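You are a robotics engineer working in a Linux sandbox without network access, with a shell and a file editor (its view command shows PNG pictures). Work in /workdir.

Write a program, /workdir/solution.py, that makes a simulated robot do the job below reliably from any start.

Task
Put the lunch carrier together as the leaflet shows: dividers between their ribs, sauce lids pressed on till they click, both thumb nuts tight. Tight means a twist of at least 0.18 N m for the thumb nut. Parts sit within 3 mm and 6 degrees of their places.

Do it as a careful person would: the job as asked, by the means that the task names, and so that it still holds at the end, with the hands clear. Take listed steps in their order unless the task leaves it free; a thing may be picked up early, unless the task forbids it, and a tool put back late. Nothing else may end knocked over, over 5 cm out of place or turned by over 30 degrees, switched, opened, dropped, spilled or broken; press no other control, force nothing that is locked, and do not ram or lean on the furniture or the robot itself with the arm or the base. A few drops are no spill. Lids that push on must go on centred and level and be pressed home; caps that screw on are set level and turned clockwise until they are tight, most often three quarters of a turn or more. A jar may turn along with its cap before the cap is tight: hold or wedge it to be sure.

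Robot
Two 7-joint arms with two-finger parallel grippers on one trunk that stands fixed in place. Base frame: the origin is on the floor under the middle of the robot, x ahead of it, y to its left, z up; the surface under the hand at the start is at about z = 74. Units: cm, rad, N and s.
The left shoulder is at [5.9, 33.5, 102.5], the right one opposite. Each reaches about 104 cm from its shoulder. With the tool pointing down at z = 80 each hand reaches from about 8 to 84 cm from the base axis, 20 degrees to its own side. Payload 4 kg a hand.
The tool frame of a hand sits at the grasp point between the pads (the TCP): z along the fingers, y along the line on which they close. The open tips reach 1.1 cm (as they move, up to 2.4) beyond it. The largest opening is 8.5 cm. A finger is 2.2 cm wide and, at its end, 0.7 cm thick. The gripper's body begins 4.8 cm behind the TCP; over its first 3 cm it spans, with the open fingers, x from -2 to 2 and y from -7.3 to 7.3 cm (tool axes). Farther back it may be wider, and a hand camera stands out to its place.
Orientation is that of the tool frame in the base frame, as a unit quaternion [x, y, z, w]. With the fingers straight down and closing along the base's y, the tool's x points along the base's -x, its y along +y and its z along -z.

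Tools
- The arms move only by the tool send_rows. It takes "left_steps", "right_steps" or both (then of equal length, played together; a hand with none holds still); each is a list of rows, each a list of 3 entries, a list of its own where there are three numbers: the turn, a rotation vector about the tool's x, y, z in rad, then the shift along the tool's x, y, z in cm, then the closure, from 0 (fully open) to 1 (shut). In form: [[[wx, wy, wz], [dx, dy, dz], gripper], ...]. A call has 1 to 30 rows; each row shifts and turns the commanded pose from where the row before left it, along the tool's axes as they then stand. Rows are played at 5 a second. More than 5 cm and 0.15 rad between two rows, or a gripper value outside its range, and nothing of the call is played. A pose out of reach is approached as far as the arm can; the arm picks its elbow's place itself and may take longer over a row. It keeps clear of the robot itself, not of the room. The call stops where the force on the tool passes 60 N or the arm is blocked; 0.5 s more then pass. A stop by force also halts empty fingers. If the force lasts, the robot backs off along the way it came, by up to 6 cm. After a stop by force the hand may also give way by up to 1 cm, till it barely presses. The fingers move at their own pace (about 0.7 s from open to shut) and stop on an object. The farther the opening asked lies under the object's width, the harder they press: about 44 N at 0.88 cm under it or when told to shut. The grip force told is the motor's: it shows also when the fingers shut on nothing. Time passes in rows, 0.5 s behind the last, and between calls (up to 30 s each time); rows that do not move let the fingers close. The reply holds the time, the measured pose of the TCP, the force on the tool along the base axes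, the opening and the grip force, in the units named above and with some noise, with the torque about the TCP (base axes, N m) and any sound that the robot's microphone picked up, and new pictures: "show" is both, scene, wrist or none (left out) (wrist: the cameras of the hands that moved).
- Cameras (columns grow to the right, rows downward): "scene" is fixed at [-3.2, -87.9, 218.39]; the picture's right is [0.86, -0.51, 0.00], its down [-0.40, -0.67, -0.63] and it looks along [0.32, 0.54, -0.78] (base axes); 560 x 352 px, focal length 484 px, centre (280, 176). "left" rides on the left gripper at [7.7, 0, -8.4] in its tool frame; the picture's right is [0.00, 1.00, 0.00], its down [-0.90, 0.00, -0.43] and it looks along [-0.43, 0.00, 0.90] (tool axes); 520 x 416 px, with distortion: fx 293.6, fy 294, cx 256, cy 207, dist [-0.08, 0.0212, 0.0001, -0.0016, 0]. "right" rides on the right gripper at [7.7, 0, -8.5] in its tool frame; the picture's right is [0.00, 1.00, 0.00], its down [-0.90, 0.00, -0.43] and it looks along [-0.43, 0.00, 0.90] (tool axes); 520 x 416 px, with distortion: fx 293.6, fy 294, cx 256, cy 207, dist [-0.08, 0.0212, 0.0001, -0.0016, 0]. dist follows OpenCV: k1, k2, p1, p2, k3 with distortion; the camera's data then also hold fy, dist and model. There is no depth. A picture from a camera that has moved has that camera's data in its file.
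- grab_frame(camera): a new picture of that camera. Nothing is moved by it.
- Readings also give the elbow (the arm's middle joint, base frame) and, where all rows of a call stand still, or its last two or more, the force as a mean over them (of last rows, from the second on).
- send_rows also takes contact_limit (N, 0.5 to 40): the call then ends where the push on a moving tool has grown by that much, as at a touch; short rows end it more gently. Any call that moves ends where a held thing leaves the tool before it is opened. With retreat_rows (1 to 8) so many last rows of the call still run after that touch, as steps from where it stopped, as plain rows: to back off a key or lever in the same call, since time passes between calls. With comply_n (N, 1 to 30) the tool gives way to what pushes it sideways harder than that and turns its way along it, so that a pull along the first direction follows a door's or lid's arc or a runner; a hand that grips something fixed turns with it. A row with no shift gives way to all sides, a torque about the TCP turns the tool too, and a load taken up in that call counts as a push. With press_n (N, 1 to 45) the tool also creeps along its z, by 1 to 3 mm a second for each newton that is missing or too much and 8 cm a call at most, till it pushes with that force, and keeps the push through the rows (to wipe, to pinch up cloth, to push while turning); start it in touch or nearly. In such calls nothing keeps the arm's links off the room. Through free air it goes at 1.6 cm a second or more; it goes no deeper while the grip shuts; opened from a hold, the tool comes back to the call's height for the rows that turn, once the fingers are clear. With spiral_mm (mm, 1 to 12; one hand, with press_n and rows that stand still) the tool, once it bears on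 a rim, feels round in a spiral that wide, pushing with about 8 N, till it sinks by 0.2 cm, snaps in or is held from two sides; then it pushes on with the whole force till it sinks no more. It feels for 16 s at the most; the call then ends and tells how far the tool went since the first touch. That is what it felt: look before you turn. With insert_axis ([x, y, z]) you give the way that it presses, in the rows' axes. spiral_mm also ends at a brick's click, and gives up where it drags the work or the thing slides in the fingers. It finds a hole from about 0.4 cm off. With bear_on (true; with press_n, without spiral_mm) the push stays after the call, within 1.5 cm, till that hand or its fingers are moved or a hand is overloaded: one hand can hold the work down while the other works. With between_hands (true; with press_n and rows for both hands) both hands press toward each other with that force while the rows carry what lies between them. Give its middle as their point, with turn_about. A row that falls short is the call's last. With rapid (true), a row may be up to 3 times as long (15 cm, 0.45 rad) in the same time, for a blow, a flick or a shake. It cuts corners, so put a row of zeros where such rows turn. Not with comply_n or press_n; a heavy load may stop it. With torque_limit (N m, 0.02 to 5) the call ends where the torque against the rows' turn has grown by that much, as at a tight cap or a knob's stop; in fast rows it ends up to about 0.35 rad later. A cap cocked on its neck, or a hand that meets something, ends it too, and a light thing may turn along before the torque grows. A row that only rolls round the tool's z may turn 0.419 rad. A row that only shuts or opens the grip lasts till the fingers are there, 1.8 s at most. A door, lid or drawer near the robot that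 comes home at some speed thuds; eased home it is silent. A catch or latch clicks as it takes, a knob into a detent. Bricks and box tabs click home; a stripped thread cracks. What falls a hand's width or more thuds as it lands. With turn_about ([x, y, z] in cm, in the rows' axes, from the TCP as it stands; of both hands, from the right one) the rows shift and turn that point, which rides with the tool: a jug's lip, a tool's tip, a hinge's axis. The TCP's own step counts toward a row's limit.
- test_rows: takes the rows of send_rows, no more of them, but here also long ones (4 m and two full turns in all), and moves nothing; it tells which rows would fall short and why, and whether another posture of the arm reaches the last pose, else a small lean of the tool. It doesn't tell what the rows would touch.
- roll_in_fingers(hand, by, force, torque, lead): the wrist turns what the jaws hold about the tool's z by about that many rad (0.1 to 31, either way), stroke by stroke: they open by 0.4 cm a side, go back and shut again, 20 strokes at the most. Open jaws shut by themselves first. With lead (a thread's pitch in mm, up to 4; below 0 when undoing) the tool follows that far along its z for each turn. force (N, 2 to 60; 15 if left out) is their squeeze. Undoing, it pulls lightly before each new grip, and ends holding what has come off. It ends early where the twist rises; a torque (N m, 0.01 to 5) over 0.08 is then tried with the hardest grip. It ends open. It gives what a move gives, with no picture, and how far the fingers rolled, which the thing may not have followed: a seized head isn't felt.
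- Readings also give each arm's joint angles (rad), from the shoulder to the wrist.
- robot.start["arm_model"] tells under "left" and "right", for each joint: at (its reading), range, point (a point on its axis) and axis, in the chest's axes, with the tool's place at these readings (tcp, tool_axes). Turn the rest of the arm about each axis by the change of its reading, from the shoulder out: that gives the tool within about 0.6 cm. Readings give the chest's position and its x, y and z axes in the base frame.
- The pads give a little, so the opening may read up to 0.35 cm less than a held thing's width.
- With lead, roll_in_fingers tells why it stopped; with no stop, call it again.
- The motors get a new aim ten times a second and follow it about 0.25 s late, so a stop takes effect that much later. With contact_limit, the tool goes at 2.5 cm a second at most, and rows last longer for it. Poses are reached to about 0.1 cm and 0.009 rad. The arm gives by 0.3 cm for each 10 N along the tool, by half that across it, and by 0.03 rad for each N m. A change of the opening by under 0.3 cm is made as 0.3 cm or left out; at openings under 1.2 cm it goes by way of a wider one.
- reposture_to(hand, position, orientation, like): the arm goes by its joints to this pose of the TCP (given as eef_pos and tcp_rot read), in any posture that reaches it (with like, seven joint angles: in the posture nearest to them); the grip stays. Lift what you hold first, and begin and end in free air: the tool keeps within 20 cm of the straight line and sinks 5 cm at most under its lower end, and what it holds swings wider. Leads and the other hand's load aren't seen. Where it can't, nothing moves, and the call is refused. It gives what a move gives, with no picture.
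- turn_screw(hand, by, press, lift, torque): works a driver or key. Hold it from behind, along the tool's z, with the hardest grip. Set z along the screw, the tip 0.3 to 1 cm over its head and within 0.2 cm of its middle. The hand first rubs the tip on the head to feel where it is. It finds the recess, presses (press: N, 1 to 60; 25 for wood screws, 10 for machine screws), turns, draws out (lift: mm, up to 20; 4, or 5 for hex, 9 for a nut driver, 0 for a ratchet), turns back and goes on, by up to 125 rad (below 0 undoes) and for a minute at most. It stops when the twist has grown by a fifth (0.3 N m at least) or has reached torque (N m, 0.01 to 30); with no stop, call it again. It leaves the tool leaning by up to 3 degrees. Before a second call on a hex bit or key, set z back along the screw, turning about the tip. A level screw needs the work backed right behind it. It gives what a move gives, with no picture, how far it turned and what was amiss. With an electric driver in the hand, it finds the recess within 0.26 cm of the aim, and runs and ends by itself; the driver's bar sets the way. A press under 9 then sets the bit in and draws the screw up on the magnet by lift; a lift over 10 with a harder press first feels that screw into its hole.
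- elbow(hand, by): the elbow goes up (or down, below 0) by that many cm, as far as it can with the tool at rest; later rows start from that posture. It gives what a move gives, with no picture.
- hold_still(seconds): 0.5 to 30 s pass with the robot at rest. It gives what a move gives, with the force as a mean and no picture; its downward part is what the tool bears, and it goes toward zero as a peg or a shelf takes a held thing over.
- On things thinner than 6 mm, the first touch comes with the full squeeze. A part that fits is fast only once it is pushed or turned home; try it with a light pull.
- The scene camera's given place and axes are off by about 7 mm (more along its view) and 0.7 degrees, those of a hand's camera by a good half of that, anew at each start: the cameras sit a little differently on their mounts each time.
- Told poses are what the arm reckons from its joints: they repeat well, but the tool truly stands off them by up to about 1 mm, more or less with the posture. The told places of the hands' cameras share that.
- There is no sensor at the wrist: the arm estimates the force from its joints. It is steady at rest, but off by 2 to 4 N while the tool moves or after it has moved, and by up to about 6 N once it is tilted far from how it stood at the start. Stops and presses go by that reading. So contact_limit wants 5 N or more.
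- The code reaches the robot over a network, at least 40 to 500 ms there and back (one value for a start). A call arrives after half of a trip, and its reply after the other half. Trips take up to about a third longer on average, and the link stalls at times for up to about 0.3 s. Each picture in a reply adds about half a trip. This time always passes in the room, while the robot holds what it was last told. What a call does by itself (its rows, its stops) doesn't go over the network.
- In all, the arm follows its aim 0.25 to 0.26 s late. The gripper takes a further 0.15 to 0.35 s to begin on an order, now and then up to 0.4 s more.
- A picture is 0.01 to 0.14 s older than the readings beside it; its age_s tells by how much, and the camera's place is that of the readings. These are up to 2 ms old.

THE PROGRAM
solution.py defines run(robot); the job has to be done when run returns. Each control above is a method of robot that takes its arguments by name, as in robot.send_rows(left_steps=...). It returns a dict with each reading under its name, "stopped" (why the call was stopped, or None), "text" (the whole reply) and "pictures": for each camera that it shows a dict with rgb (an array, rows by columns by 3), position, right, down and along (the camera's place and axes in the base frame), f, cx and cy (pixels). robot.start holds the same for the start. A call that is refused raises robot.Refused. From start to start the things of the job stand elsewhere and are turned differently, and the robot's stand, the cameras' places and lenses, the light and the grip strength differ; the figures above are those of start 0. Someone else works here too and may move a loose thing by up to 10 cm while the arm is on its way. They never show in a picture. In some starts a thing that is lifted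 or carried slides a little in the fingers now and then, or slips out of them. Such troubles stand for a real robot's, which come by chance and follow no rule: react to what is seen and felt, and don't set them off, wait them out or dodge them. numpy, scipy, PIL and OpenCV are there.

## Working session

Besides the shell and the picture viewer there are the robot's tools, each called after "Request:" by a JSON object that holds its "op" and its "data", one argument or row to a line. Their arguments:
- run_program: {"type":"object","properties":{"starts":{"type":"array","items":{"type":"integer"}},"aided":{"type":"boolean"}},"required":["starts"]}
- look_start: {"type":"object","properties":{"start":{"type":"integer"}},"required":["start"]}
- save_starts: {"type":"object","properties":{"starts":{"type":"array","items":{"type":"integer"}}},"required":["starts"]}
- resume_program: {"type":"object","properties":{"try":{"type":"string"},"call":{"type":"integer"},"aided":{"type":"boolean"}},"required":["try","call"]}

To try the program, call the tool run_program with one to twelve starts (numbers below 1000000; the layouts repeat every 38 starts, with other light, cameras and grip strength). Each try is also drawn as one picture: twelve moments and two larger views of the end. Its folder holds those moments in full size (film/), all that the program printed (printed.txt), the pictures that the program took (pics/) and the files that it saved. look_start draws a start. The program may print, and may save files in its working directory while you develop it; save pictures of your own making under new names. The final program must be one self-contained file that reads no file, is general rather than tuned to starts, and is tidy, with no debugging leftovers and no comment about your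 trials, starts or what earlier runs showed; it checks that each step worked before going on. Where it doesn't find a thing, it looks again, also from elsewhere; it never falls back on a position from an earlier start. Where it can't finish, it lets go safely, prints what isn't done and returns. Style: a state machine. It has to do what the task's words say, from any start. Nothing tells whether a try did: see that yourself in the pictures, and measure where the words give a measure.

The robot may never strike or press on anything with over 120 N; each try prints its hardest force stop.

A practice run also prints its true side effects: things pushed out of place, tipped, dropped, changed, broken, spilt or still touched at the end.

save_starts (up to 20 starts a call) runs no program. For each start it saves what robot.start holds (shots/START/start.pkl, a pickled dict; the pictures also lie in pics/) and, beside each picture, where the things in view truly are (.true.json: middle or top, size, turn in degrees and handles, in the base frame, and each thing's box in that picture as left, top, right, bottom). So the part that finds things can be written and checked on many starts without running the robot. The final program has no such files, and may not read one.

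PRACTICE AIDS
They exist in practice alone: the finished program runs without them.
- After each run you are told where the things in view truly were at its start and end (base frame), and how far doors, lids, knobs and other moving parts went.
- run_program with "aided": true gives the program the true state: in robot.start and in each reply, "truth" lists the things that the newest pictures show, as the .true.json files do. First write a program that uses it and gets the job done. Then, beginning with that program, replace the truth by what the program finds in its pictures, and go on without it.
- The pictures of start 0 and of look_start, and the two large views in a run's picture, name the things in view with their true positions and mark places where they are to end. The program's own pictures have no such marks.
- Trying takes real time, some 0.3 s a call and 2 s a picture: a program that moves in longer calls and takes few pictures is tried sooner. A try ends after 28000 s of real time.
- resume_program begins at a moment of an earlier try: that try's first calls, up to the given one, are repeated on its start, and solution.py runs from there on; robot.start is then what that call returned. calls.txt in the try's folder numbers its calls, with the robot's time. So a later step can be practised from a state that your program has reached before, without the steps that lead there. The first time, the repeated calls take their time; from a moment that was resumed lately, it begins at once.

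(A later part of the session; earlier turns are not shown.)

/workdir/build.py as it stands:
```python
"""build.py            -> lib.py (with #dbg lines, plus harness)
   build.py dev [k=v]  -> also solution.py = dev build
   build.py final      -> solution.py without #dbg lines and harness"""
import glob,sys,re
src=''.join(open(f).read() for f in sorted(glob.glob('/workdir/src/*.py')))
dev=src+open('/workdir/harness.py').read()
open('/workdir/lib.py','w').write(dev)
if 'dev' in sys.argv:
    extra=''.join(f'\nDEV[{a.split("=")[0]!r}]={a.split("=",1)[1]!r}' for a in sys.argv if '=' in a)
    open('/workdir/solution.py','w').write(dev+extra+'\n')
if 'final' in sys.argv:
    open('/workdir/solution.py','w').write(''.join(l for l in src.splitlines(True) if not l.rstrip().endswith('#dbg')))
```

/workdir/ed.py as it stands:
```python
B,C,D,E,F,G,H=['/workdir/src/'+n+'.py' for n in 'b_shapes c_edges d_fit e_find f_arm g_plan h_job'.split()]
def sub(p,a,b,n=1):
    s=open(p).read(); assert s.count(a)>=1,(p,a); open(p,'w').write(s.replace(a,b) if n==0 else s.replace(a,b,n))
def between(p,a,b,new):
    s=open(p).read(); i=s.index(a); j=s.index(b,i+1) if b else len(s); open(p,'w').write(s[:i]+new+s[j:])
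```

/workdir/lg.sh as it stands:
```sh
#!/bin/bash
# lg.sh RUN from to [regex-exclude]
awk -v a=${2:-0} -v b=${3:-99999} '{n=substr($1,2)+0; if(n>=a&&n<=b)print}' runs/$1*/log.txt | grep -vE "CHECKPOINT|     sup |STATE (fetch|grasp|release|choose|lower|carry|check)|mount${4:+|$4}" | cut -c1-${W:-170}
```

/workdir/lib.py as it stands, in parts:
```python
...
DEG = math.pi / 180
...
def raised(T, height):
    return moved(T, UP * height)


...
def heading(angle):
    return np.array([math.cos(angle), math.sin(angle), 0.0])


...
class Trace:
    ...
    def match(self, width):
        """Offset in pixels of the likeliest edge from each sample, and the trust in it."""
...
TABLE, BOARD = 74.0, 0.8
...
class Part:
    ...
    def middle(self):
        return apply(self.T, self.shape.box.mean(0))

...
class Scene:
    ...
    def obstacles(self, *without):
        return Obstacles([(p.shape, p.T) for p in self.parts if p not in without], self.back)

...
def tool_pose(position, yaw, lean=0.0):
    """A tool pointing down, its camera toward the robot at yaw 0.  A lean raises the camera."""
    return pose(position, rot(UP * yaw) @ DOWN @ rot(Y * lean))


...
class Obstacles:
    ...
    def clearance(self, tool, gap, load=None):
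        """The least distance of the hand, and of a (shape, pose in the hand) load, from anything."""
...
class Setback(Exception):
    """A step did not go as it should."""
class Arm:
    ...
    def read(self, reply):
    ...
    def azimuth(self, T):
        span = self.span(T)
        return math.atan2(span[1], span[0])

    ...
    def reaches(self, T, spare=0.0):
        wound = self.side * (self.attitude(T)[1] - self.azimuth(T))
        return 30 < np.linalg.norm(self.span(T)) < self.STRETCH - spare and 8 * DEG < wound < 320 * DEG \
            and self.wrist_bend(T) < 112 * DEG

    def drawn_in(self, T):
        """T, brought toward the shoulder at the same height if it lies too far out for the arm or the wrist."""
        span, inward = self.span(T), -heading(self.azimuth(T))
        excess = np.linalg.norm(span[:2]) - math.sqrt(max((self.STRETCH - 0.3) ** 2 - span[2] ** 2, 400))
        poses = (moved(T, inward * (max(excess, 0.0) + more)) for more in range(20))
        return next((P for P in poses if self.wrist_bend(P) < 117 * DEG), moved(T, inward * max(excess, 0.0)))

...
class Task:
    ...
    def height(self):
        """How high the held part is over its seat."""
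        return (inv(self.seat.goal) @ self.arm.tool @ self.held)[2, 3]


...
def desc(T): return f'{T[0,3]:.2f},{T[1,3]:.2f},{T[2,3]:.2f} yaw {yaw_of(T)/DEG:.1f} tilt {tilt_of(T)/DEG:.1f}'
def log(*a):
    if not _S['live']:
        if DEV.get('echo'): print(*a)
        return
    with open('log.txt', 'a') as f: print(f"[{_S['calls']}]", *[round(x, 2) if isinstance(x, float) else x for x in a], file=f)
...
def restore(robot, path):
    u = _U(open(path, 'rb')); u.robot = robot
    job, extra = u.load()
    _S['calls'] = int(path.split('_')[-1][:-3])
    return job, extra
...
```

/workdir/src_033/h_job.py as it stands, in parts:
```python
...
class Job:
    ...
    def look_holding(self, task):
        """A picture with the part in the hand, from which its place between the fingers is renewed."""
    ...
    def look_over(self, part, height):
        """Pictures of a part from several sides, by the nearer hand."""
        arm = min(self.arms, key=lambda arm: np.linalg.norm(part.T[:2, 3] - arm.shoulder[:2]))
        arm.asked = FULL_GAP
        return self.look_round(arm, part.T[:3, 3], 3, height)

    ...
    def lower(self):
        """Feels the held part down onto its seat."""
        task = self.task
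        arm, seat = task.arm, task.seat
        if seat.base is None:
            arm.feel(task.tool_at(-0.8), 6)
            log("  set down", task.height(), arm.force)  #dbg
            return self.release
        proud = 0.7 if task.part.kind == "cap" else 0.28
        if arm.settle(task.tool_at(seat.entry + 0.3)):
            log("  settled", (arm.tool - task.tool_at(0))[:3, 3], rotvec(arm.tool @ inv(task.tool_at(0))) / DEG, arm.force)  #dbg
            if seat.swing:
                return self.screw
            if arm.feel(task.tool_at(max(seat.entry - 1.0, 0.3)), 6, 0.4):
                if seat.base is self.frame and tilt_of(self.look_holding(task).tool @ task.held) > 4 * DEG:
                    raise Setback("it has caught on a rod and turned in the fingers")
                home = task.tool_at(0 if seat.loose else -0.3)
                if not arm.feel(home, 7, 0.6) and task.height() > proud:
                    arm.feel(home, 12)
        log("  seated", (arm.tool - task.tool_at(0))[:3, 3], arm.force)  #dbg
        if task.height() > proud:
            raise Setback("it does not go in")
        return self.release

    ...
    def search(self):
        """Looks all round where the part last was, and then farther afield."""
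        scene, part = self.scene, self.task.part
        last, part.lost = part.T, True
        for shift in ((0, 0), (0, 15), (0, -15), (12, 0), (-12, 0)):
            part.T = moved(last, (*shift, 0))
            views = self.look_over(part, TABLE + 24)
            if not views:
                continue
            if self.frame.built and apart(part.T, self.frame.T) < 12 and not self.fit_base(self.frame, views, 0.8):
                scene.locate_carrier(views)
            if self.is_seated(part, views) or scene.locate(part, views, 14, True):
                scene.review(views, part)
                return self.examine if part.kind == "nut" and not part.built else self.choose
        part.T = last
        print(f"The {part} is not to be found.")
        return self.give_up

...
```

```bash
cd /workdir; export OMP_NUM_THREADS=1; python ver.py 033 2>&1 | cut -c1-220; W=190 ./lg.sh 033_start198 185 260 "candidates"
```

```text
start178 15 cap0:0.20/+0.1 nut0:0.07/+0.2 nut1:0.05/+0.2
start182 15 
start184 15 cup0:0.22/+0.0 cap0:0.22/-0.0 bar0:0.20/-0.1
start191 15 cup0:0.22/+0.0 cap0:0.22/-0.0 cap1:0.24/+0.1 lid2:0.22/-0.1 nut1:0.10/+0.2
start192 15 lid0:0.20/-0.0 nut1:0.10/+0.2
start193 15 divider1:0.22/-0.0 lid1:0.22/+0.0 cup0:0.19/+0.0 cap0:0.19/+0.1 nut0:0.02/+0.2 nut1:0.02/+0.2
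start194 15 lid0:0.20/-0.0
start195 15 cup0:0.17/+0.0 cap0:0.17/-0.0 lid2:0.22/-0.1
start196 15 
start197 15 lid1:0.22/+0.0
start198 5 lid0:0.20/-0.0
start199 15 
[185]   seated [ 0.01 -0.04 -0.01] [-1.5 -2.   4.7]
[192]   refit white pot 51.89,8.05,80.24 yaw 133.6 tilt 0.1 moved [0.01 0.01 0.01] sup 0.69 384 [0.02 0.02 0.02]
[192]   refit frame 51.83,8.08,73.97 yaw 133.9 tilt 0.0 moved [-0.02  0.01 -0.05] sup 0.58 149 [0.03 0.03 0.05]
[192]   rel [-0.08 -0.01  0.04] tilt 0.1 yaw 0.31
[192] ==  divider right 4.17 1.50,-0.00,3.87 yaw 180.0 tilt 0.0 to 51.89,8.04,80.54 yaw 133.6 tilt 0.0
[195]   refit divider 62.19,-24.94,74.59 yaw 90.1 tilt 0.5 moved [ 0.08 -0.06 -0.1 ] sup 0.69 79 [0.08 0.06 0.16]
[197]   refit divider 62.19,-24.95,74.65 yaw 89.9 tilt 0.1 moved [ 0.   -0.01  0.05] sup 0.77 158 [0.02 0.04 0.05]
[197]   refit divider 62.19,-24.95,74.65 yaw 89.9 tilt 0.0 moved [-0.  0.  0.] sup 0.77 158 [0.01 0.03 0.05]
[201]   last look [-0.   -0.01  0.01] 0.67 48
[203]   at grasp [-0.05 -0.01  0.04] gap 0.28 24.7
[205]      ends [-0.19  0.99] True
[205]   held divider [0. 0. 0.] [0. 0. 0.] 0.28
[207]      ends [0.28 1.11] True
[207]   held divider [0. 0. 0.] [0. 0. 0.] 0.28
[207]   refit white pot 51.78,8.16,80.18 yaw 133.5 tilt 0.1 moved [-0.11  0.11 -0.06] sup 0.61 197 [0.03 0.03 0.05]
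[209]      ends [128.25   1.51] False
[209]   held divider [0. 0. 0.] [0. 0. 0.] 0.28
[209]   refit white pot 51.76,8.16,80.18 yaw 133.7 tilt 0.2 moved [-0.01  0.    0.  ] sup 0.57 309 [0.02 0.02 0.03]
[211]   settled [-0.02 -0.    3.25] [-0.25 -0.2  -0.06] [1.4 1.  1.5]
[213]   seated [ 0.04 -0.    0.01] [-0.9 -0.8  5.7]
[220]   refit divider 51.58,8.41,80.67 yaw 133.9 tilt 0.5 moved [-0.23  0.25  0.18] sup 0.67 88 [0.09 0.07 0.1 ]
[220]   rel [ 0.   -0.03  0.19] tilt 0.51 yaw 0.2
[220] ==  lid right 4.24 0.00,0.00,2.96 yaw -75.0 tilt 0.0 to 51.77,8.14,84.34 yaw 133.7 tilt 0.0
[222]   refit lid 72.71,-24.92,74.74 yaw 0.0 tilt 0.4 moved [0.01 0.02 0.07] sup 0.71 136 [0.03 0.02 0.07]
[224]   refit lid 72.70,-24.92,74.75 yaw 0.0 tilt 0.6 moved [-0.01 -0.    0.01] sup 0.69 272 [0.02 0.01 0.03]
[224]   refit lid 72.70,-24.93,74.74 yaw 0.0 tilt 0.0 moved [ 0.   -0.01 -0.01] sup 0.67 272 [0.01 0.01 0.03]
[226]   last look [-0.   -0.03 -0.05] 0.59 98
[228]   at grasp [0.04 0.03 0.07] gap 1.95 29.9
[230]   held lid [-0.03  0.01  0.03] [-0.18  0.36  0.  ] 1.95
[232]   held lid [ 0.02 -0.01 -0.02] [-0.22 -0.07  0.  ] 1.95
[232]   refit white pot 51.79,8.19,80.21 yaw 133.6 tilt 0.2 moved [0.03 0.03 0.03] sup 0.57 176 [0.03 0.03 0.05]
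[234]   held lid [-0.01  0.    0.  ] [-0.17 -0.18  0.  ] 1.95
[234]   refit white pot 51.77,8.17,80.24 yaw 133.7 tilt 0.4 moved [-0.02 -0.01  0.03] sup 0.47 274 [0.02 0.02 0.04]
[238]   settled [ 0.02 -0.01  1.68] [-0.11  0.13  0.13] [ 0.2 -0.8  1. ]
[241]   seated [0.02 0.03 0.37] [ 0.1 -1.1  8.9]
[241] SETBACK it does not go in
[241] STATE recover lid 506.0
[245]   held lid [0.01 0.   0.46] [-0.08  0.47 -0.  ] 1.95
[245]   refit white pot 51.74,8.17,80.21 yaw 133.6 tilt 0.4 moved [-0.03 -0.   -0.03] sup 0.52 176 [0.03 0.03 0.05]
[246]    STOP send_rows stopped in row 4 (right hand): the held thing left the tool; the commanded pose is now the measured one
[246]    KEY heard thud
[246] SETBACK it slipped out of the fingers
[246] STATE recover lid 514.4
[248] STATE search lid 517.7
[248] STATE give_up lid 517.7
[250] END real 975.29 cpu 67.72
```

View /workdir/runs/033_start198/film.png

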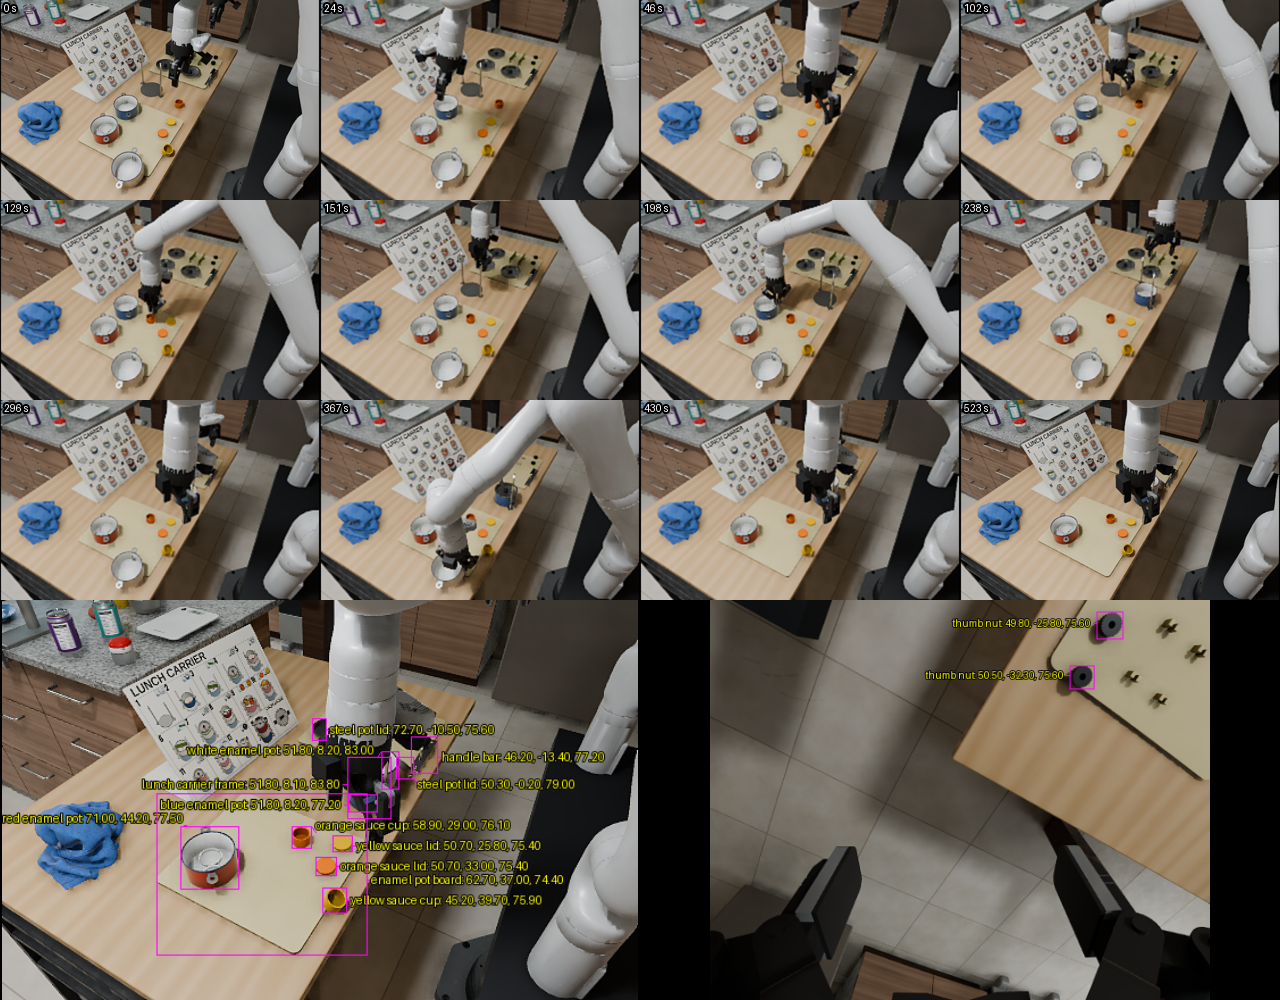

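```bash
cd /workdir; export OMP_NUM_THREADS=1; for d in runs/033_*; do echo $d $(tail -1 $d/log.txt) $(stat -c %y $d/ck_0.pk | cut -c12-19) $(stat -c %y $d/log.txt | cut -c12-19); done; cat > t60.py <<'EOF'
from fits import *
class R: start=None
job,_=restore(R(),'runs/033_start198/ck_248.pk'); part=job.task.part; print(desc(part.T))
arm=job.arms[1]
for z in (part.T[2,3],74):
  part.T=raised(part.T,z-part.T[2,3])
  for turn in (60,150,240):
    yaw=arm.azimuth(tool_pose(part.T[:3,3],0))+arm.side*turn*DEG
    tool=arm.drawn_in(tool_pose((*(part.T[:3,3]-3*heading(yaw))[:2],98),yaw)); print(z,arm.reaches(tool),job.scene.obstacles().clearance(tool,8.5))
EOF
python t60.py; grep -E "^\[24[0-8]\]" runs/033_start198/moves.txt | cut -c1-200; grep -h "SETBACK" runs/03[013]_*/log.txt runs/02[89]_*/log.txt | cut -d' ' -f3- | sort | uniq -c | sort -rn
```

```text
runs/033_start178 [623] END real 3770.59 cpu 148.92 23:28:14 00:31:04
runs/033_start182 [664] END real 3929.97 cpu 153.13 23:26:31 00:32:01
runs/033_start184 [670] END real 3904.21 cpu 140.44 23:27:16 00:32:20
runs/033_start191 [649] END real 3762.35 cpu 141.4 23:28:13 00:30:55
runs/033_start192 [665] END real 3674.69 cpu 156.12 23:28:14 00:29:28
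runs/033_start193 [648] END real 4427.69 cpu 138.72 23:26:31 00:40:19
runs/033_start194 [634] END real 3901.93 cpu 136.49 23:26:31 00:31:33
runs/033_start195 [687] END real 3789.54 cpu 138.28 23:27:17 00:30:26
runs/033_start196 [659] END real 4042.76 cpu 137.55 23:27:18 00:34:40
runs/033_start197 [606] END real 3351.91 cpu 128.95 23:28:12 00:24:04
runs/033_start198 [250] END real 975.29 cpu 67.72 23:26:31 23:42:46
runs/033_start199 [624] END real 3572.39 cpu 141.19 23:27:17 00:26:50
50.37,-0.24,95.87 yaw 28.7 tilt 0.5
95.86738596791272 True -0.2493974315962122
95.86738596791272 True -0.22985670406967262
95.86738596791272 True -0.2303719431246778
74 True 6.518692200000865
74 True 3.581464549299771
74 True 3.306386266894199
[240] send_rows right 2 {'contact_limit': 7} [51.82, 8.22, 87.82] F [0.3, -0.4, 1.1] T [0.08, -0.01, -0.06] gap 1.95 29.9 stopped in row 2 (right hand): the force on the tool changed by as much as was
[241] send_rows right 2 {'contact_limit': 12} [51.82, 8.23, 87.82] F [0.1, -1.1, 8.9] T [-0.03, 0.12, -0.06] gap 1.95 29.8  | 
[242] send_rows right 3 {} [51.82, 8.23, 87.82] F [0.1, -1.1, 8.8] T [-0.02, 0.1, -0.06] gap 1.95 29.8  | 
[243] send_rows right 2 {} [51.79, 8.2, 89.7] F [-0.6, 0.3, 0.1] T [0.03, -0.17, -0.12] gap 1.95 29.9  | 
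[244] send_rows right 11 {} [50.15, -1.7, 98.42] F [0.1, 0.2, 0.5] T [0.11, 0.03, -0.11] gap 1.95 30.0  | 
[245] send_rows right 1 {'show': 'wrist'} [50.17, -1.66, 98.39] F [0.0, 0.2, 0.6] T [0.12, 0.03, -0.09] gap 1.95 29.8  | 
[246] send_rows right 16 {} [50.38, -0.19, 99.4] F [1.2, 0.2, 1.4] T [0.07, 0.09, -0.17] gap 0.0 24.6 stopped in row 4 (right hand): the held thing left the tool; the commanded pose is now the measure
[247] send_rows right 3 {} [50.37, -0.21, 99.39] F [1.7, -0.4, 0.4] T [0.12, 0.17, -0.16] gap 0.0 24.1  | 
[248] send_rows right 6 {} [50.38, -0.14, 104.48] F [0.8, 0.0, 0.0] T [0.13, 0.08, -0.18] gap 0.0 24.0  | 
     32 it slipped out of the fingers
     18 it has been moved
     13 it has moved in the fingers
      7 it does not go in
      5 there is no way to take it to its place
      4 the left arm fell short
      4 it is not where it was
      2 it is not where it was put
      1 the right arm fell short
      1 the fingers did not close on the nut
      1 the carrier has moved
      1 it does not sit in its place
      1 it cannot be seated as it is held
```

```bash
cd /workdir; export OMP_NUM_THREADS=1; cat > t61.py <<'EOF'
import glob,re
import numpy as np
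for d in sorted(glob.glob('runs/02[89]_*')+glob.glob('runs/03[013]_*')):
    L=[l for l in open(d+'/log.txt').read().split('\n') if 'CHECKP' not in l]
    st=''
    for i,l in enumerate(L):
        if ' STATE ' in l: st=l.split()[2]
        m=re.match(r'\[(\d+)\]   held (.*?) \[(.*?)\] \[(.*?)\]',l)
        if m:
            v=np.array(m[3].split(),float); w=np.array(m[4].split(),float)
            if np.linalg.norm(v)>.3:
                nxt=next((x for x in L[i:] if 'SETBACK' in x or ' rel ' in x),'')
                print(d[5:].replace('_start',':'),m[1],st,m[2],v,w,'->',nxt[:60])
EOF
python t61.py
```

```text
028:112 137 carry divider [0.11 0.   0.35] [-0.  3.  0.] -> [153]   rel [ 0.   -0.06  0.1 ] tilt 1.41 yaw 0.53
028:78 97 carry blue pot [0.   0.   0.71] [ 0.   -0.25 -0.87] -> [110]   rel [ 0.04 -0.01  0.08] tilt 0.18 yaw 0.41
028:78 201 carry white pot [0.04 0.02 0.42] [-0.1  -0.21 -1.93] -> [214]   rel [-0.08 -0.01  0.02] tilt 0.32 yaw 0.05
028:78 310 carry red pot [-0.02  0.01  0.57] [-0.28 -0.24 -0.03] -> [326]   rel [-0.04  0.03  0.03] tilt 0.12 yaw 0.04
028:78 448 carry orange cap [-0.09  0.03  0.59] [-0.82 -1.8  -0.03] -> [470]   rel [ 0.   -0.01  0.05] tilt 1.03 yaw 0.0
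028:78 556 carry bar [-0.   -0.02  0.89] [ 0.36 -0.    0.1 ] -> [571]   rel [ 0.    0.03 -0.02] tilt 0.3 yaw 0.38
028:79 169 carry lid [-0.01 -0.01  0.32] [ 0.13 -0.81 -0.  ] -> [185]   rel [-0.04 -0.03 -0.09] tilt 0.71 yaw 0.0
029:111 210 grasp divider [0.54 0.   0.79] [ 0. 18. -0.] -> [210] SETBACK it cannot be seated as it is held
029:111 214 carry divider [-0.5   0.   -0.82] [ -0. -18.   0.] -> [223]   rel [  0.   -25.88  -0.02] tilt 0.48 yaw 0.44
029:111 233 grasp divider [0.12 0.   1.43] [-0.  1. -0.] -> [234] SETBACK it slipped out of the fingers
029:80 474 carry nut [ 0.21  0.01 -0.27] [ 0.06  0.48 -0.  ] -> [506]   rel [ 0.06 -0.05  0.08] tilt 0.14 yaw 0.0
029:85 141 carry lid [ 0.04 -0.01  0.57] [ 0.35  0.25 -0.  ] -> [157]   rel [0.03 0.03 0.01] tilt 0.26 yaw 0.0
029:85 170 carry white pot [ 0.01 -0.    0.4 ] [-0.27 -0.81 -3.81] -> [182]   rel [ 0.03 -0.1   0.01] tilt 0.33 yaw 0.11
029:94 143 carry lid [ 0.03 -0.01  0.68] [0.05 0.06 0.  ] -> [159]   rel [ 0.07 -0.03  0.01] tilt 0.31 yaw 0.0
029:98 103 carry divider [0.19 0.   0.38] [0. 4. 0.] -> [118]   rel [0.   0.27 0.  ] tilt 0.34 yaw 1.62
030:159 85 carry blue pot [ 0.03 -0.01  0.36] [-0.1  -0.6  -4.53] -> [101]   rel [-0.1   0.02  0.04] tilt 0.35 yaw 0.13
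030:164 293 carry red pot [-0.06 -0.01  0.3 ] [-0.1  -0.21  2.11] -> [309]   rel [-0.06 -0.03  0.01] tilt 0.13 yaw 0.13
031:179 256 carry lid [ 0.04 -0.01  0.67] [ 0.07  0.55 -0.  ] -> [268]   rel [ 0.03 -0.02 -0.12] tilt 0.27 yaw 0.0
031:180 42 carry frame [-0.32 -0.04 -0.03] [ 0.22 -1.38  0.19] -> [51]   rel [-0.03 -0.21 -0.02] tilt 0.11 yaw 1.73
031:184 41 grasp frame [ 0.07 -0.29  0.06] [ 1.17  0.3  -0.2 ] -> [52]   rel [0.01 0.25 0.  ] tilt 0.07 yaw 0.01
031:186 532 carry nut [-0.15  0.01 -0.31] [-0.1  -7.77 -0.01] -> [587]   rel [ 0.58 -0.13  0.15] tilt 0.28 yaw 0.0
033:195 212 carry divider [0.21 0.   0.42] [0. 6. 0.] -> [226]   rel [ 0.   -0.05  0.2 ] tilt 1.15 yaw 0.37
033:198 245 carry lid [0.01 0.   0.46] [-0.08  0.47 -0.  ] -> [246] SETBACK it slipped out of the fingers
```

```bash
cd /workdir; export OMP_NUM_THREADS=1; cat > e6.py <<'EOF'
from ed import *
sub(H,'''        last, part.lost = part.T, True
''','''        last, part.lost = raised(part.T, TABLE - part.middle[2]), True
''')
sub(H,'views = self.look_over(part, TABLE + 24)','views = self.look_over(part, TABLE + 26)')
sub(H,'''        if task.height() > proud:
            raise Setback("it does not go in")
''','''        if task.height() > proud:  # it may be home all the same, if it has slid in the fingers
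            self.look_holding(task)
        if task.height() > proud:
            raise Setback("it does not go in")
''')
EOF
python e6.py; grep -n "def search" -A22 src/h_job.py | tail -24; for d in runs/02[89]_* runs/03[013]_*; do grep -H -B1 -A6 "SETBACK it does not go in" $d/log.txt | grep -E "seated|SETBACK|held|recover" | cut -c6-130; done
```

```text
652:    def search(self):
653-        """Looks all round where the part last was, and then farther afield."""
654-        scene, part = self.scene, self.task.part
655-        last, part.lost = raised(part.T, TABLE - part.middle[2]), True
656-        for shift in ((0, 0), (0, 15), (0, -15), (12, 0), (-12, 0)):
657-            part.T = moved(last, (*shift, 0))
658-            views = self.look_over(part, TABLE + 26)
659-            if not views:
660-                continue
661-            if self.frame.built and apart(part.T, self.frame.T) < 12 and not self.fit_base(self.frame, views, 0.8):
662-                scene.locate_carrier(views)
663-            if self.is_seated(part, views) or scene.locate(part, views, 14, True):
664-                scene.review(views, part)
665-                return self.examine if part.kind == "nut" and not part.built else self.choose
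666-        part.T = last
667-        print(f"The {part} is not to be found.")
668-        return self.give_up
669-
670-    def examine(self):
671-        """Makes out from close by how a nut lies that has been lost."""
672-        part = self.task.part
673-        views = [view for height in (16, 8) for view in self.look_over(part, part.middle[2] + height)]
674-        part.T = find_fallen_nut(views, part.T, self.scene.near(part.T, part))
028_start78/log.txt-[93]   seated [ 0.08 -0.07  0.74] [ 1.2  1.  -0.6]
028_start78/log.txt:[93] SETBACK it does not go in
028_start78/log.txt-[93] STATE recover blue pot 210.6
028_start78/log.txt-[93] CHECKPOINT recover
028_start78/log.txt-[97]   held blue pot [0.   0.   0.71] [ 0.   -0.25 -0.87] 0.43
028_start78/log.txt-[552]   seated [-0.02  0.06  0.29] [ 1.1 -0.8  7.7]
028_start78/log.txt:[552] SETBACK it does not go in
028_start78/log.txt-[552] STATE recover bar 1081.9
028_start78/log.txt-[552] CHECKPOINT recover
028_start78/log.txt-[556]   held bar [-0.   -0.02  0.89] [ 0.36 -0.    0.1 ] 1.59
029_start98/log.txt-[314]   seated [-0.02  0.02  0.3 ] [-2.2  0.3  1. ]
029_start98/log.txt:[314] SETBACK it does not go in
029_start98/log.txt-[314] STATE recover orange cup 700.3
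029_start98/log.txt-[314] CHECKPOINT recover
029_start98/log.txt-[318]   held orange cup [ 0.07  0.   -0.  ] [ 0.3  1.4 -0. ] 0.6
029_start98/log.txt-[323]   seated [ 0.04 -0.02  0.33] [-1.6 -1.4  2.3]
029_start98/log.txt:[323] SETBACK it does not go in
029_start98/log.txt-[323] STATE recover orange cup 716.2
029_start98/log.txt-[323] CHECKPOINT recover
029_start98/log.txt-[327]   held orange cup [ 0.07  0.   -0.  ] [ 0.37  1.39 -0.  ] 0.6
029_start98/log.txt-[332]   seated [-0.02 -0.01  0.32] [-3.2 -0.6  3. ]
029_start98/log.txt:[332] SETBACK it does not go in
029_start98/log.txt-[332] STATE recover orange cup 732.5
029_start98/log.txt-[332] CHECKPOINT recover
029_start98/log.txt-[336]   held orange cup [ 0.07 -0.   -0.  ] [ 0.43  1.4  -0.  ] 0.6
029_start98/log.txt-[344]   seated [ 0.02 -0.    0.3 ] [-3.5 -1.4  0.4]
029_start98/log.txt:[344] SETBACK it does not go in
029_start98/log.txt-[344] STATE recover orange cup 751.9
029_start98/log.txt-[344] CHECKPOINT recover
029_start98/log.txt-[348]   held orange cup [0. 0. 0.] [0. 0. 0.] 0.6
033_start198/log.txt-[241]   seated [0.02 0.03 0.37] [ 0.1 -1.1  8.9]
033_start198/log.txt:[241] SETBACK it does not go in
033_start198/log.txt-[241] STATE recover lid 506.0
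033_start198/log.txt-[241] CHECKPOINT recover
033_start198/log.txt-[245]   held lid [0.01 0.   0.46] [-0.08  0.47 -0.  ] 1.95
```

```bash
cd /workdir; export OMP_NUM_THREADS=1; python - <<'EOF'
from ed import *
sub(H,'raised(part.T, TABLE - part.middle[2]), True','raised(part.T, TABLE - part.T[2, 3]), True')
EOF
python build.py final; python unused.py; wc -l solution.py; grep -nE "dbg|log\(|show\(|desc\(|record\(|checkpoint|open\(|truth|pickle|import " solution.py; awk 'length>120' solution.py | wc -l; grep -n "#" solution.py | grep -v -- "-----"; python -c "import solution"; python -m pyflakes solution.py 2>/dev/null; cat unused.py | head -30
```

```text
['layer']
__init__ ['layer']
undefined ['math', 'itertools', 'np', 'setback', 'Rotation', 'cv2']
2212 solution.py
6:import itertools
7:import math
9:import cv2
10:import numpy as np
11:from scipy.spatial.transform import Rotation
0
462:        # Pixels across the edge for each cm that the sample moves along the base axes.
837:        self.blocked = []  # poses of the tool at which the fingers could not get round it
948:        if part.kind == "frame":  # the search may take one edge of a rod for the other
988:        # A part that lies on its side or upside down has to be borne out better than one that stands.
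1325:# A part on its side is taken with the tool leaning one way and stood up with it leaning the other way.
1326:# A divider that lies flat is taken by its edges and passed to the other hand.
1335:# A nut that lies upside down is laid on its side first.
1585:            # Deep between the rods, the camera's strut passes a rod only if the divider leans a little.
1664:        # A cup, and the rods' tips over the bar, are too small to be found without the part round them.
1707:        offset[0] *= part.kind != "divider"  # the ribs hide its ends, and the pot's wall leaves it no room that way
1915:            if not task.misses:  # a part that cannot be made out in the fingers is felt down all the same
1979:        if task.height() > proud:  # it may be home all the same, if it has slid in the fingers
2053:        arm.pinch()  # centres the hand across the line on which it does so before each stroke
import ast,collections
t=ast.parse(open('solution.py').read()); loads=collections.Counter(); defs=set()
for n in ast.walk(t):
    if isinstance(n,ast.Name): (loads.update([n.id]) if isinstance(n.ctx,ast.Load) else defs.add(n.id))
    if isinstance(n,ast.Attribute): (loads.update([n.attr]) if isinstance(n.ctx,ast.Load) else defs.add(n.attr))
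    if isinstance(n,(ast.FunctionDef,ast.ClassDef)): defs.add(n.name)
    if isinstance(n,ast.arg): defs.add(n.arg)
print(sorted(d for d in defs if not loads[d] and not d.startswith('_')))
for f in ast.walk(t):
    if isinstance(f,ast.FunctionDef):
        L={n.id for n in ast.walk(f) if isinstance(n,ast.Name) and isinstance(n.ctx,ast.Load)}
        S={n.id for n in ast.walk(f) if isinstance(n,ast.Name) and isinstance(n.ctx,ast.Store)}|{a.arg for a in f.args.args}
        u=[s for s in S-L if s not in('_','self')]
        if u: print(f.name,u)
import builtins
print('undefined',[n for n in {n.id for n in ast.walk(t) if isinstance(n,ast.Name)} if n not in defs and not hasattr(builtins,n)])
```

```bash
cd /workdir && cp -r src src_034 && python build.py final && wc -l solution.py && grep -n "dbg\|truth\|open(" solution.py | head; python -c "import solution; print('ok')"; cp solution.py solution_034.py
```

```text
2212 solution.py
ok
```

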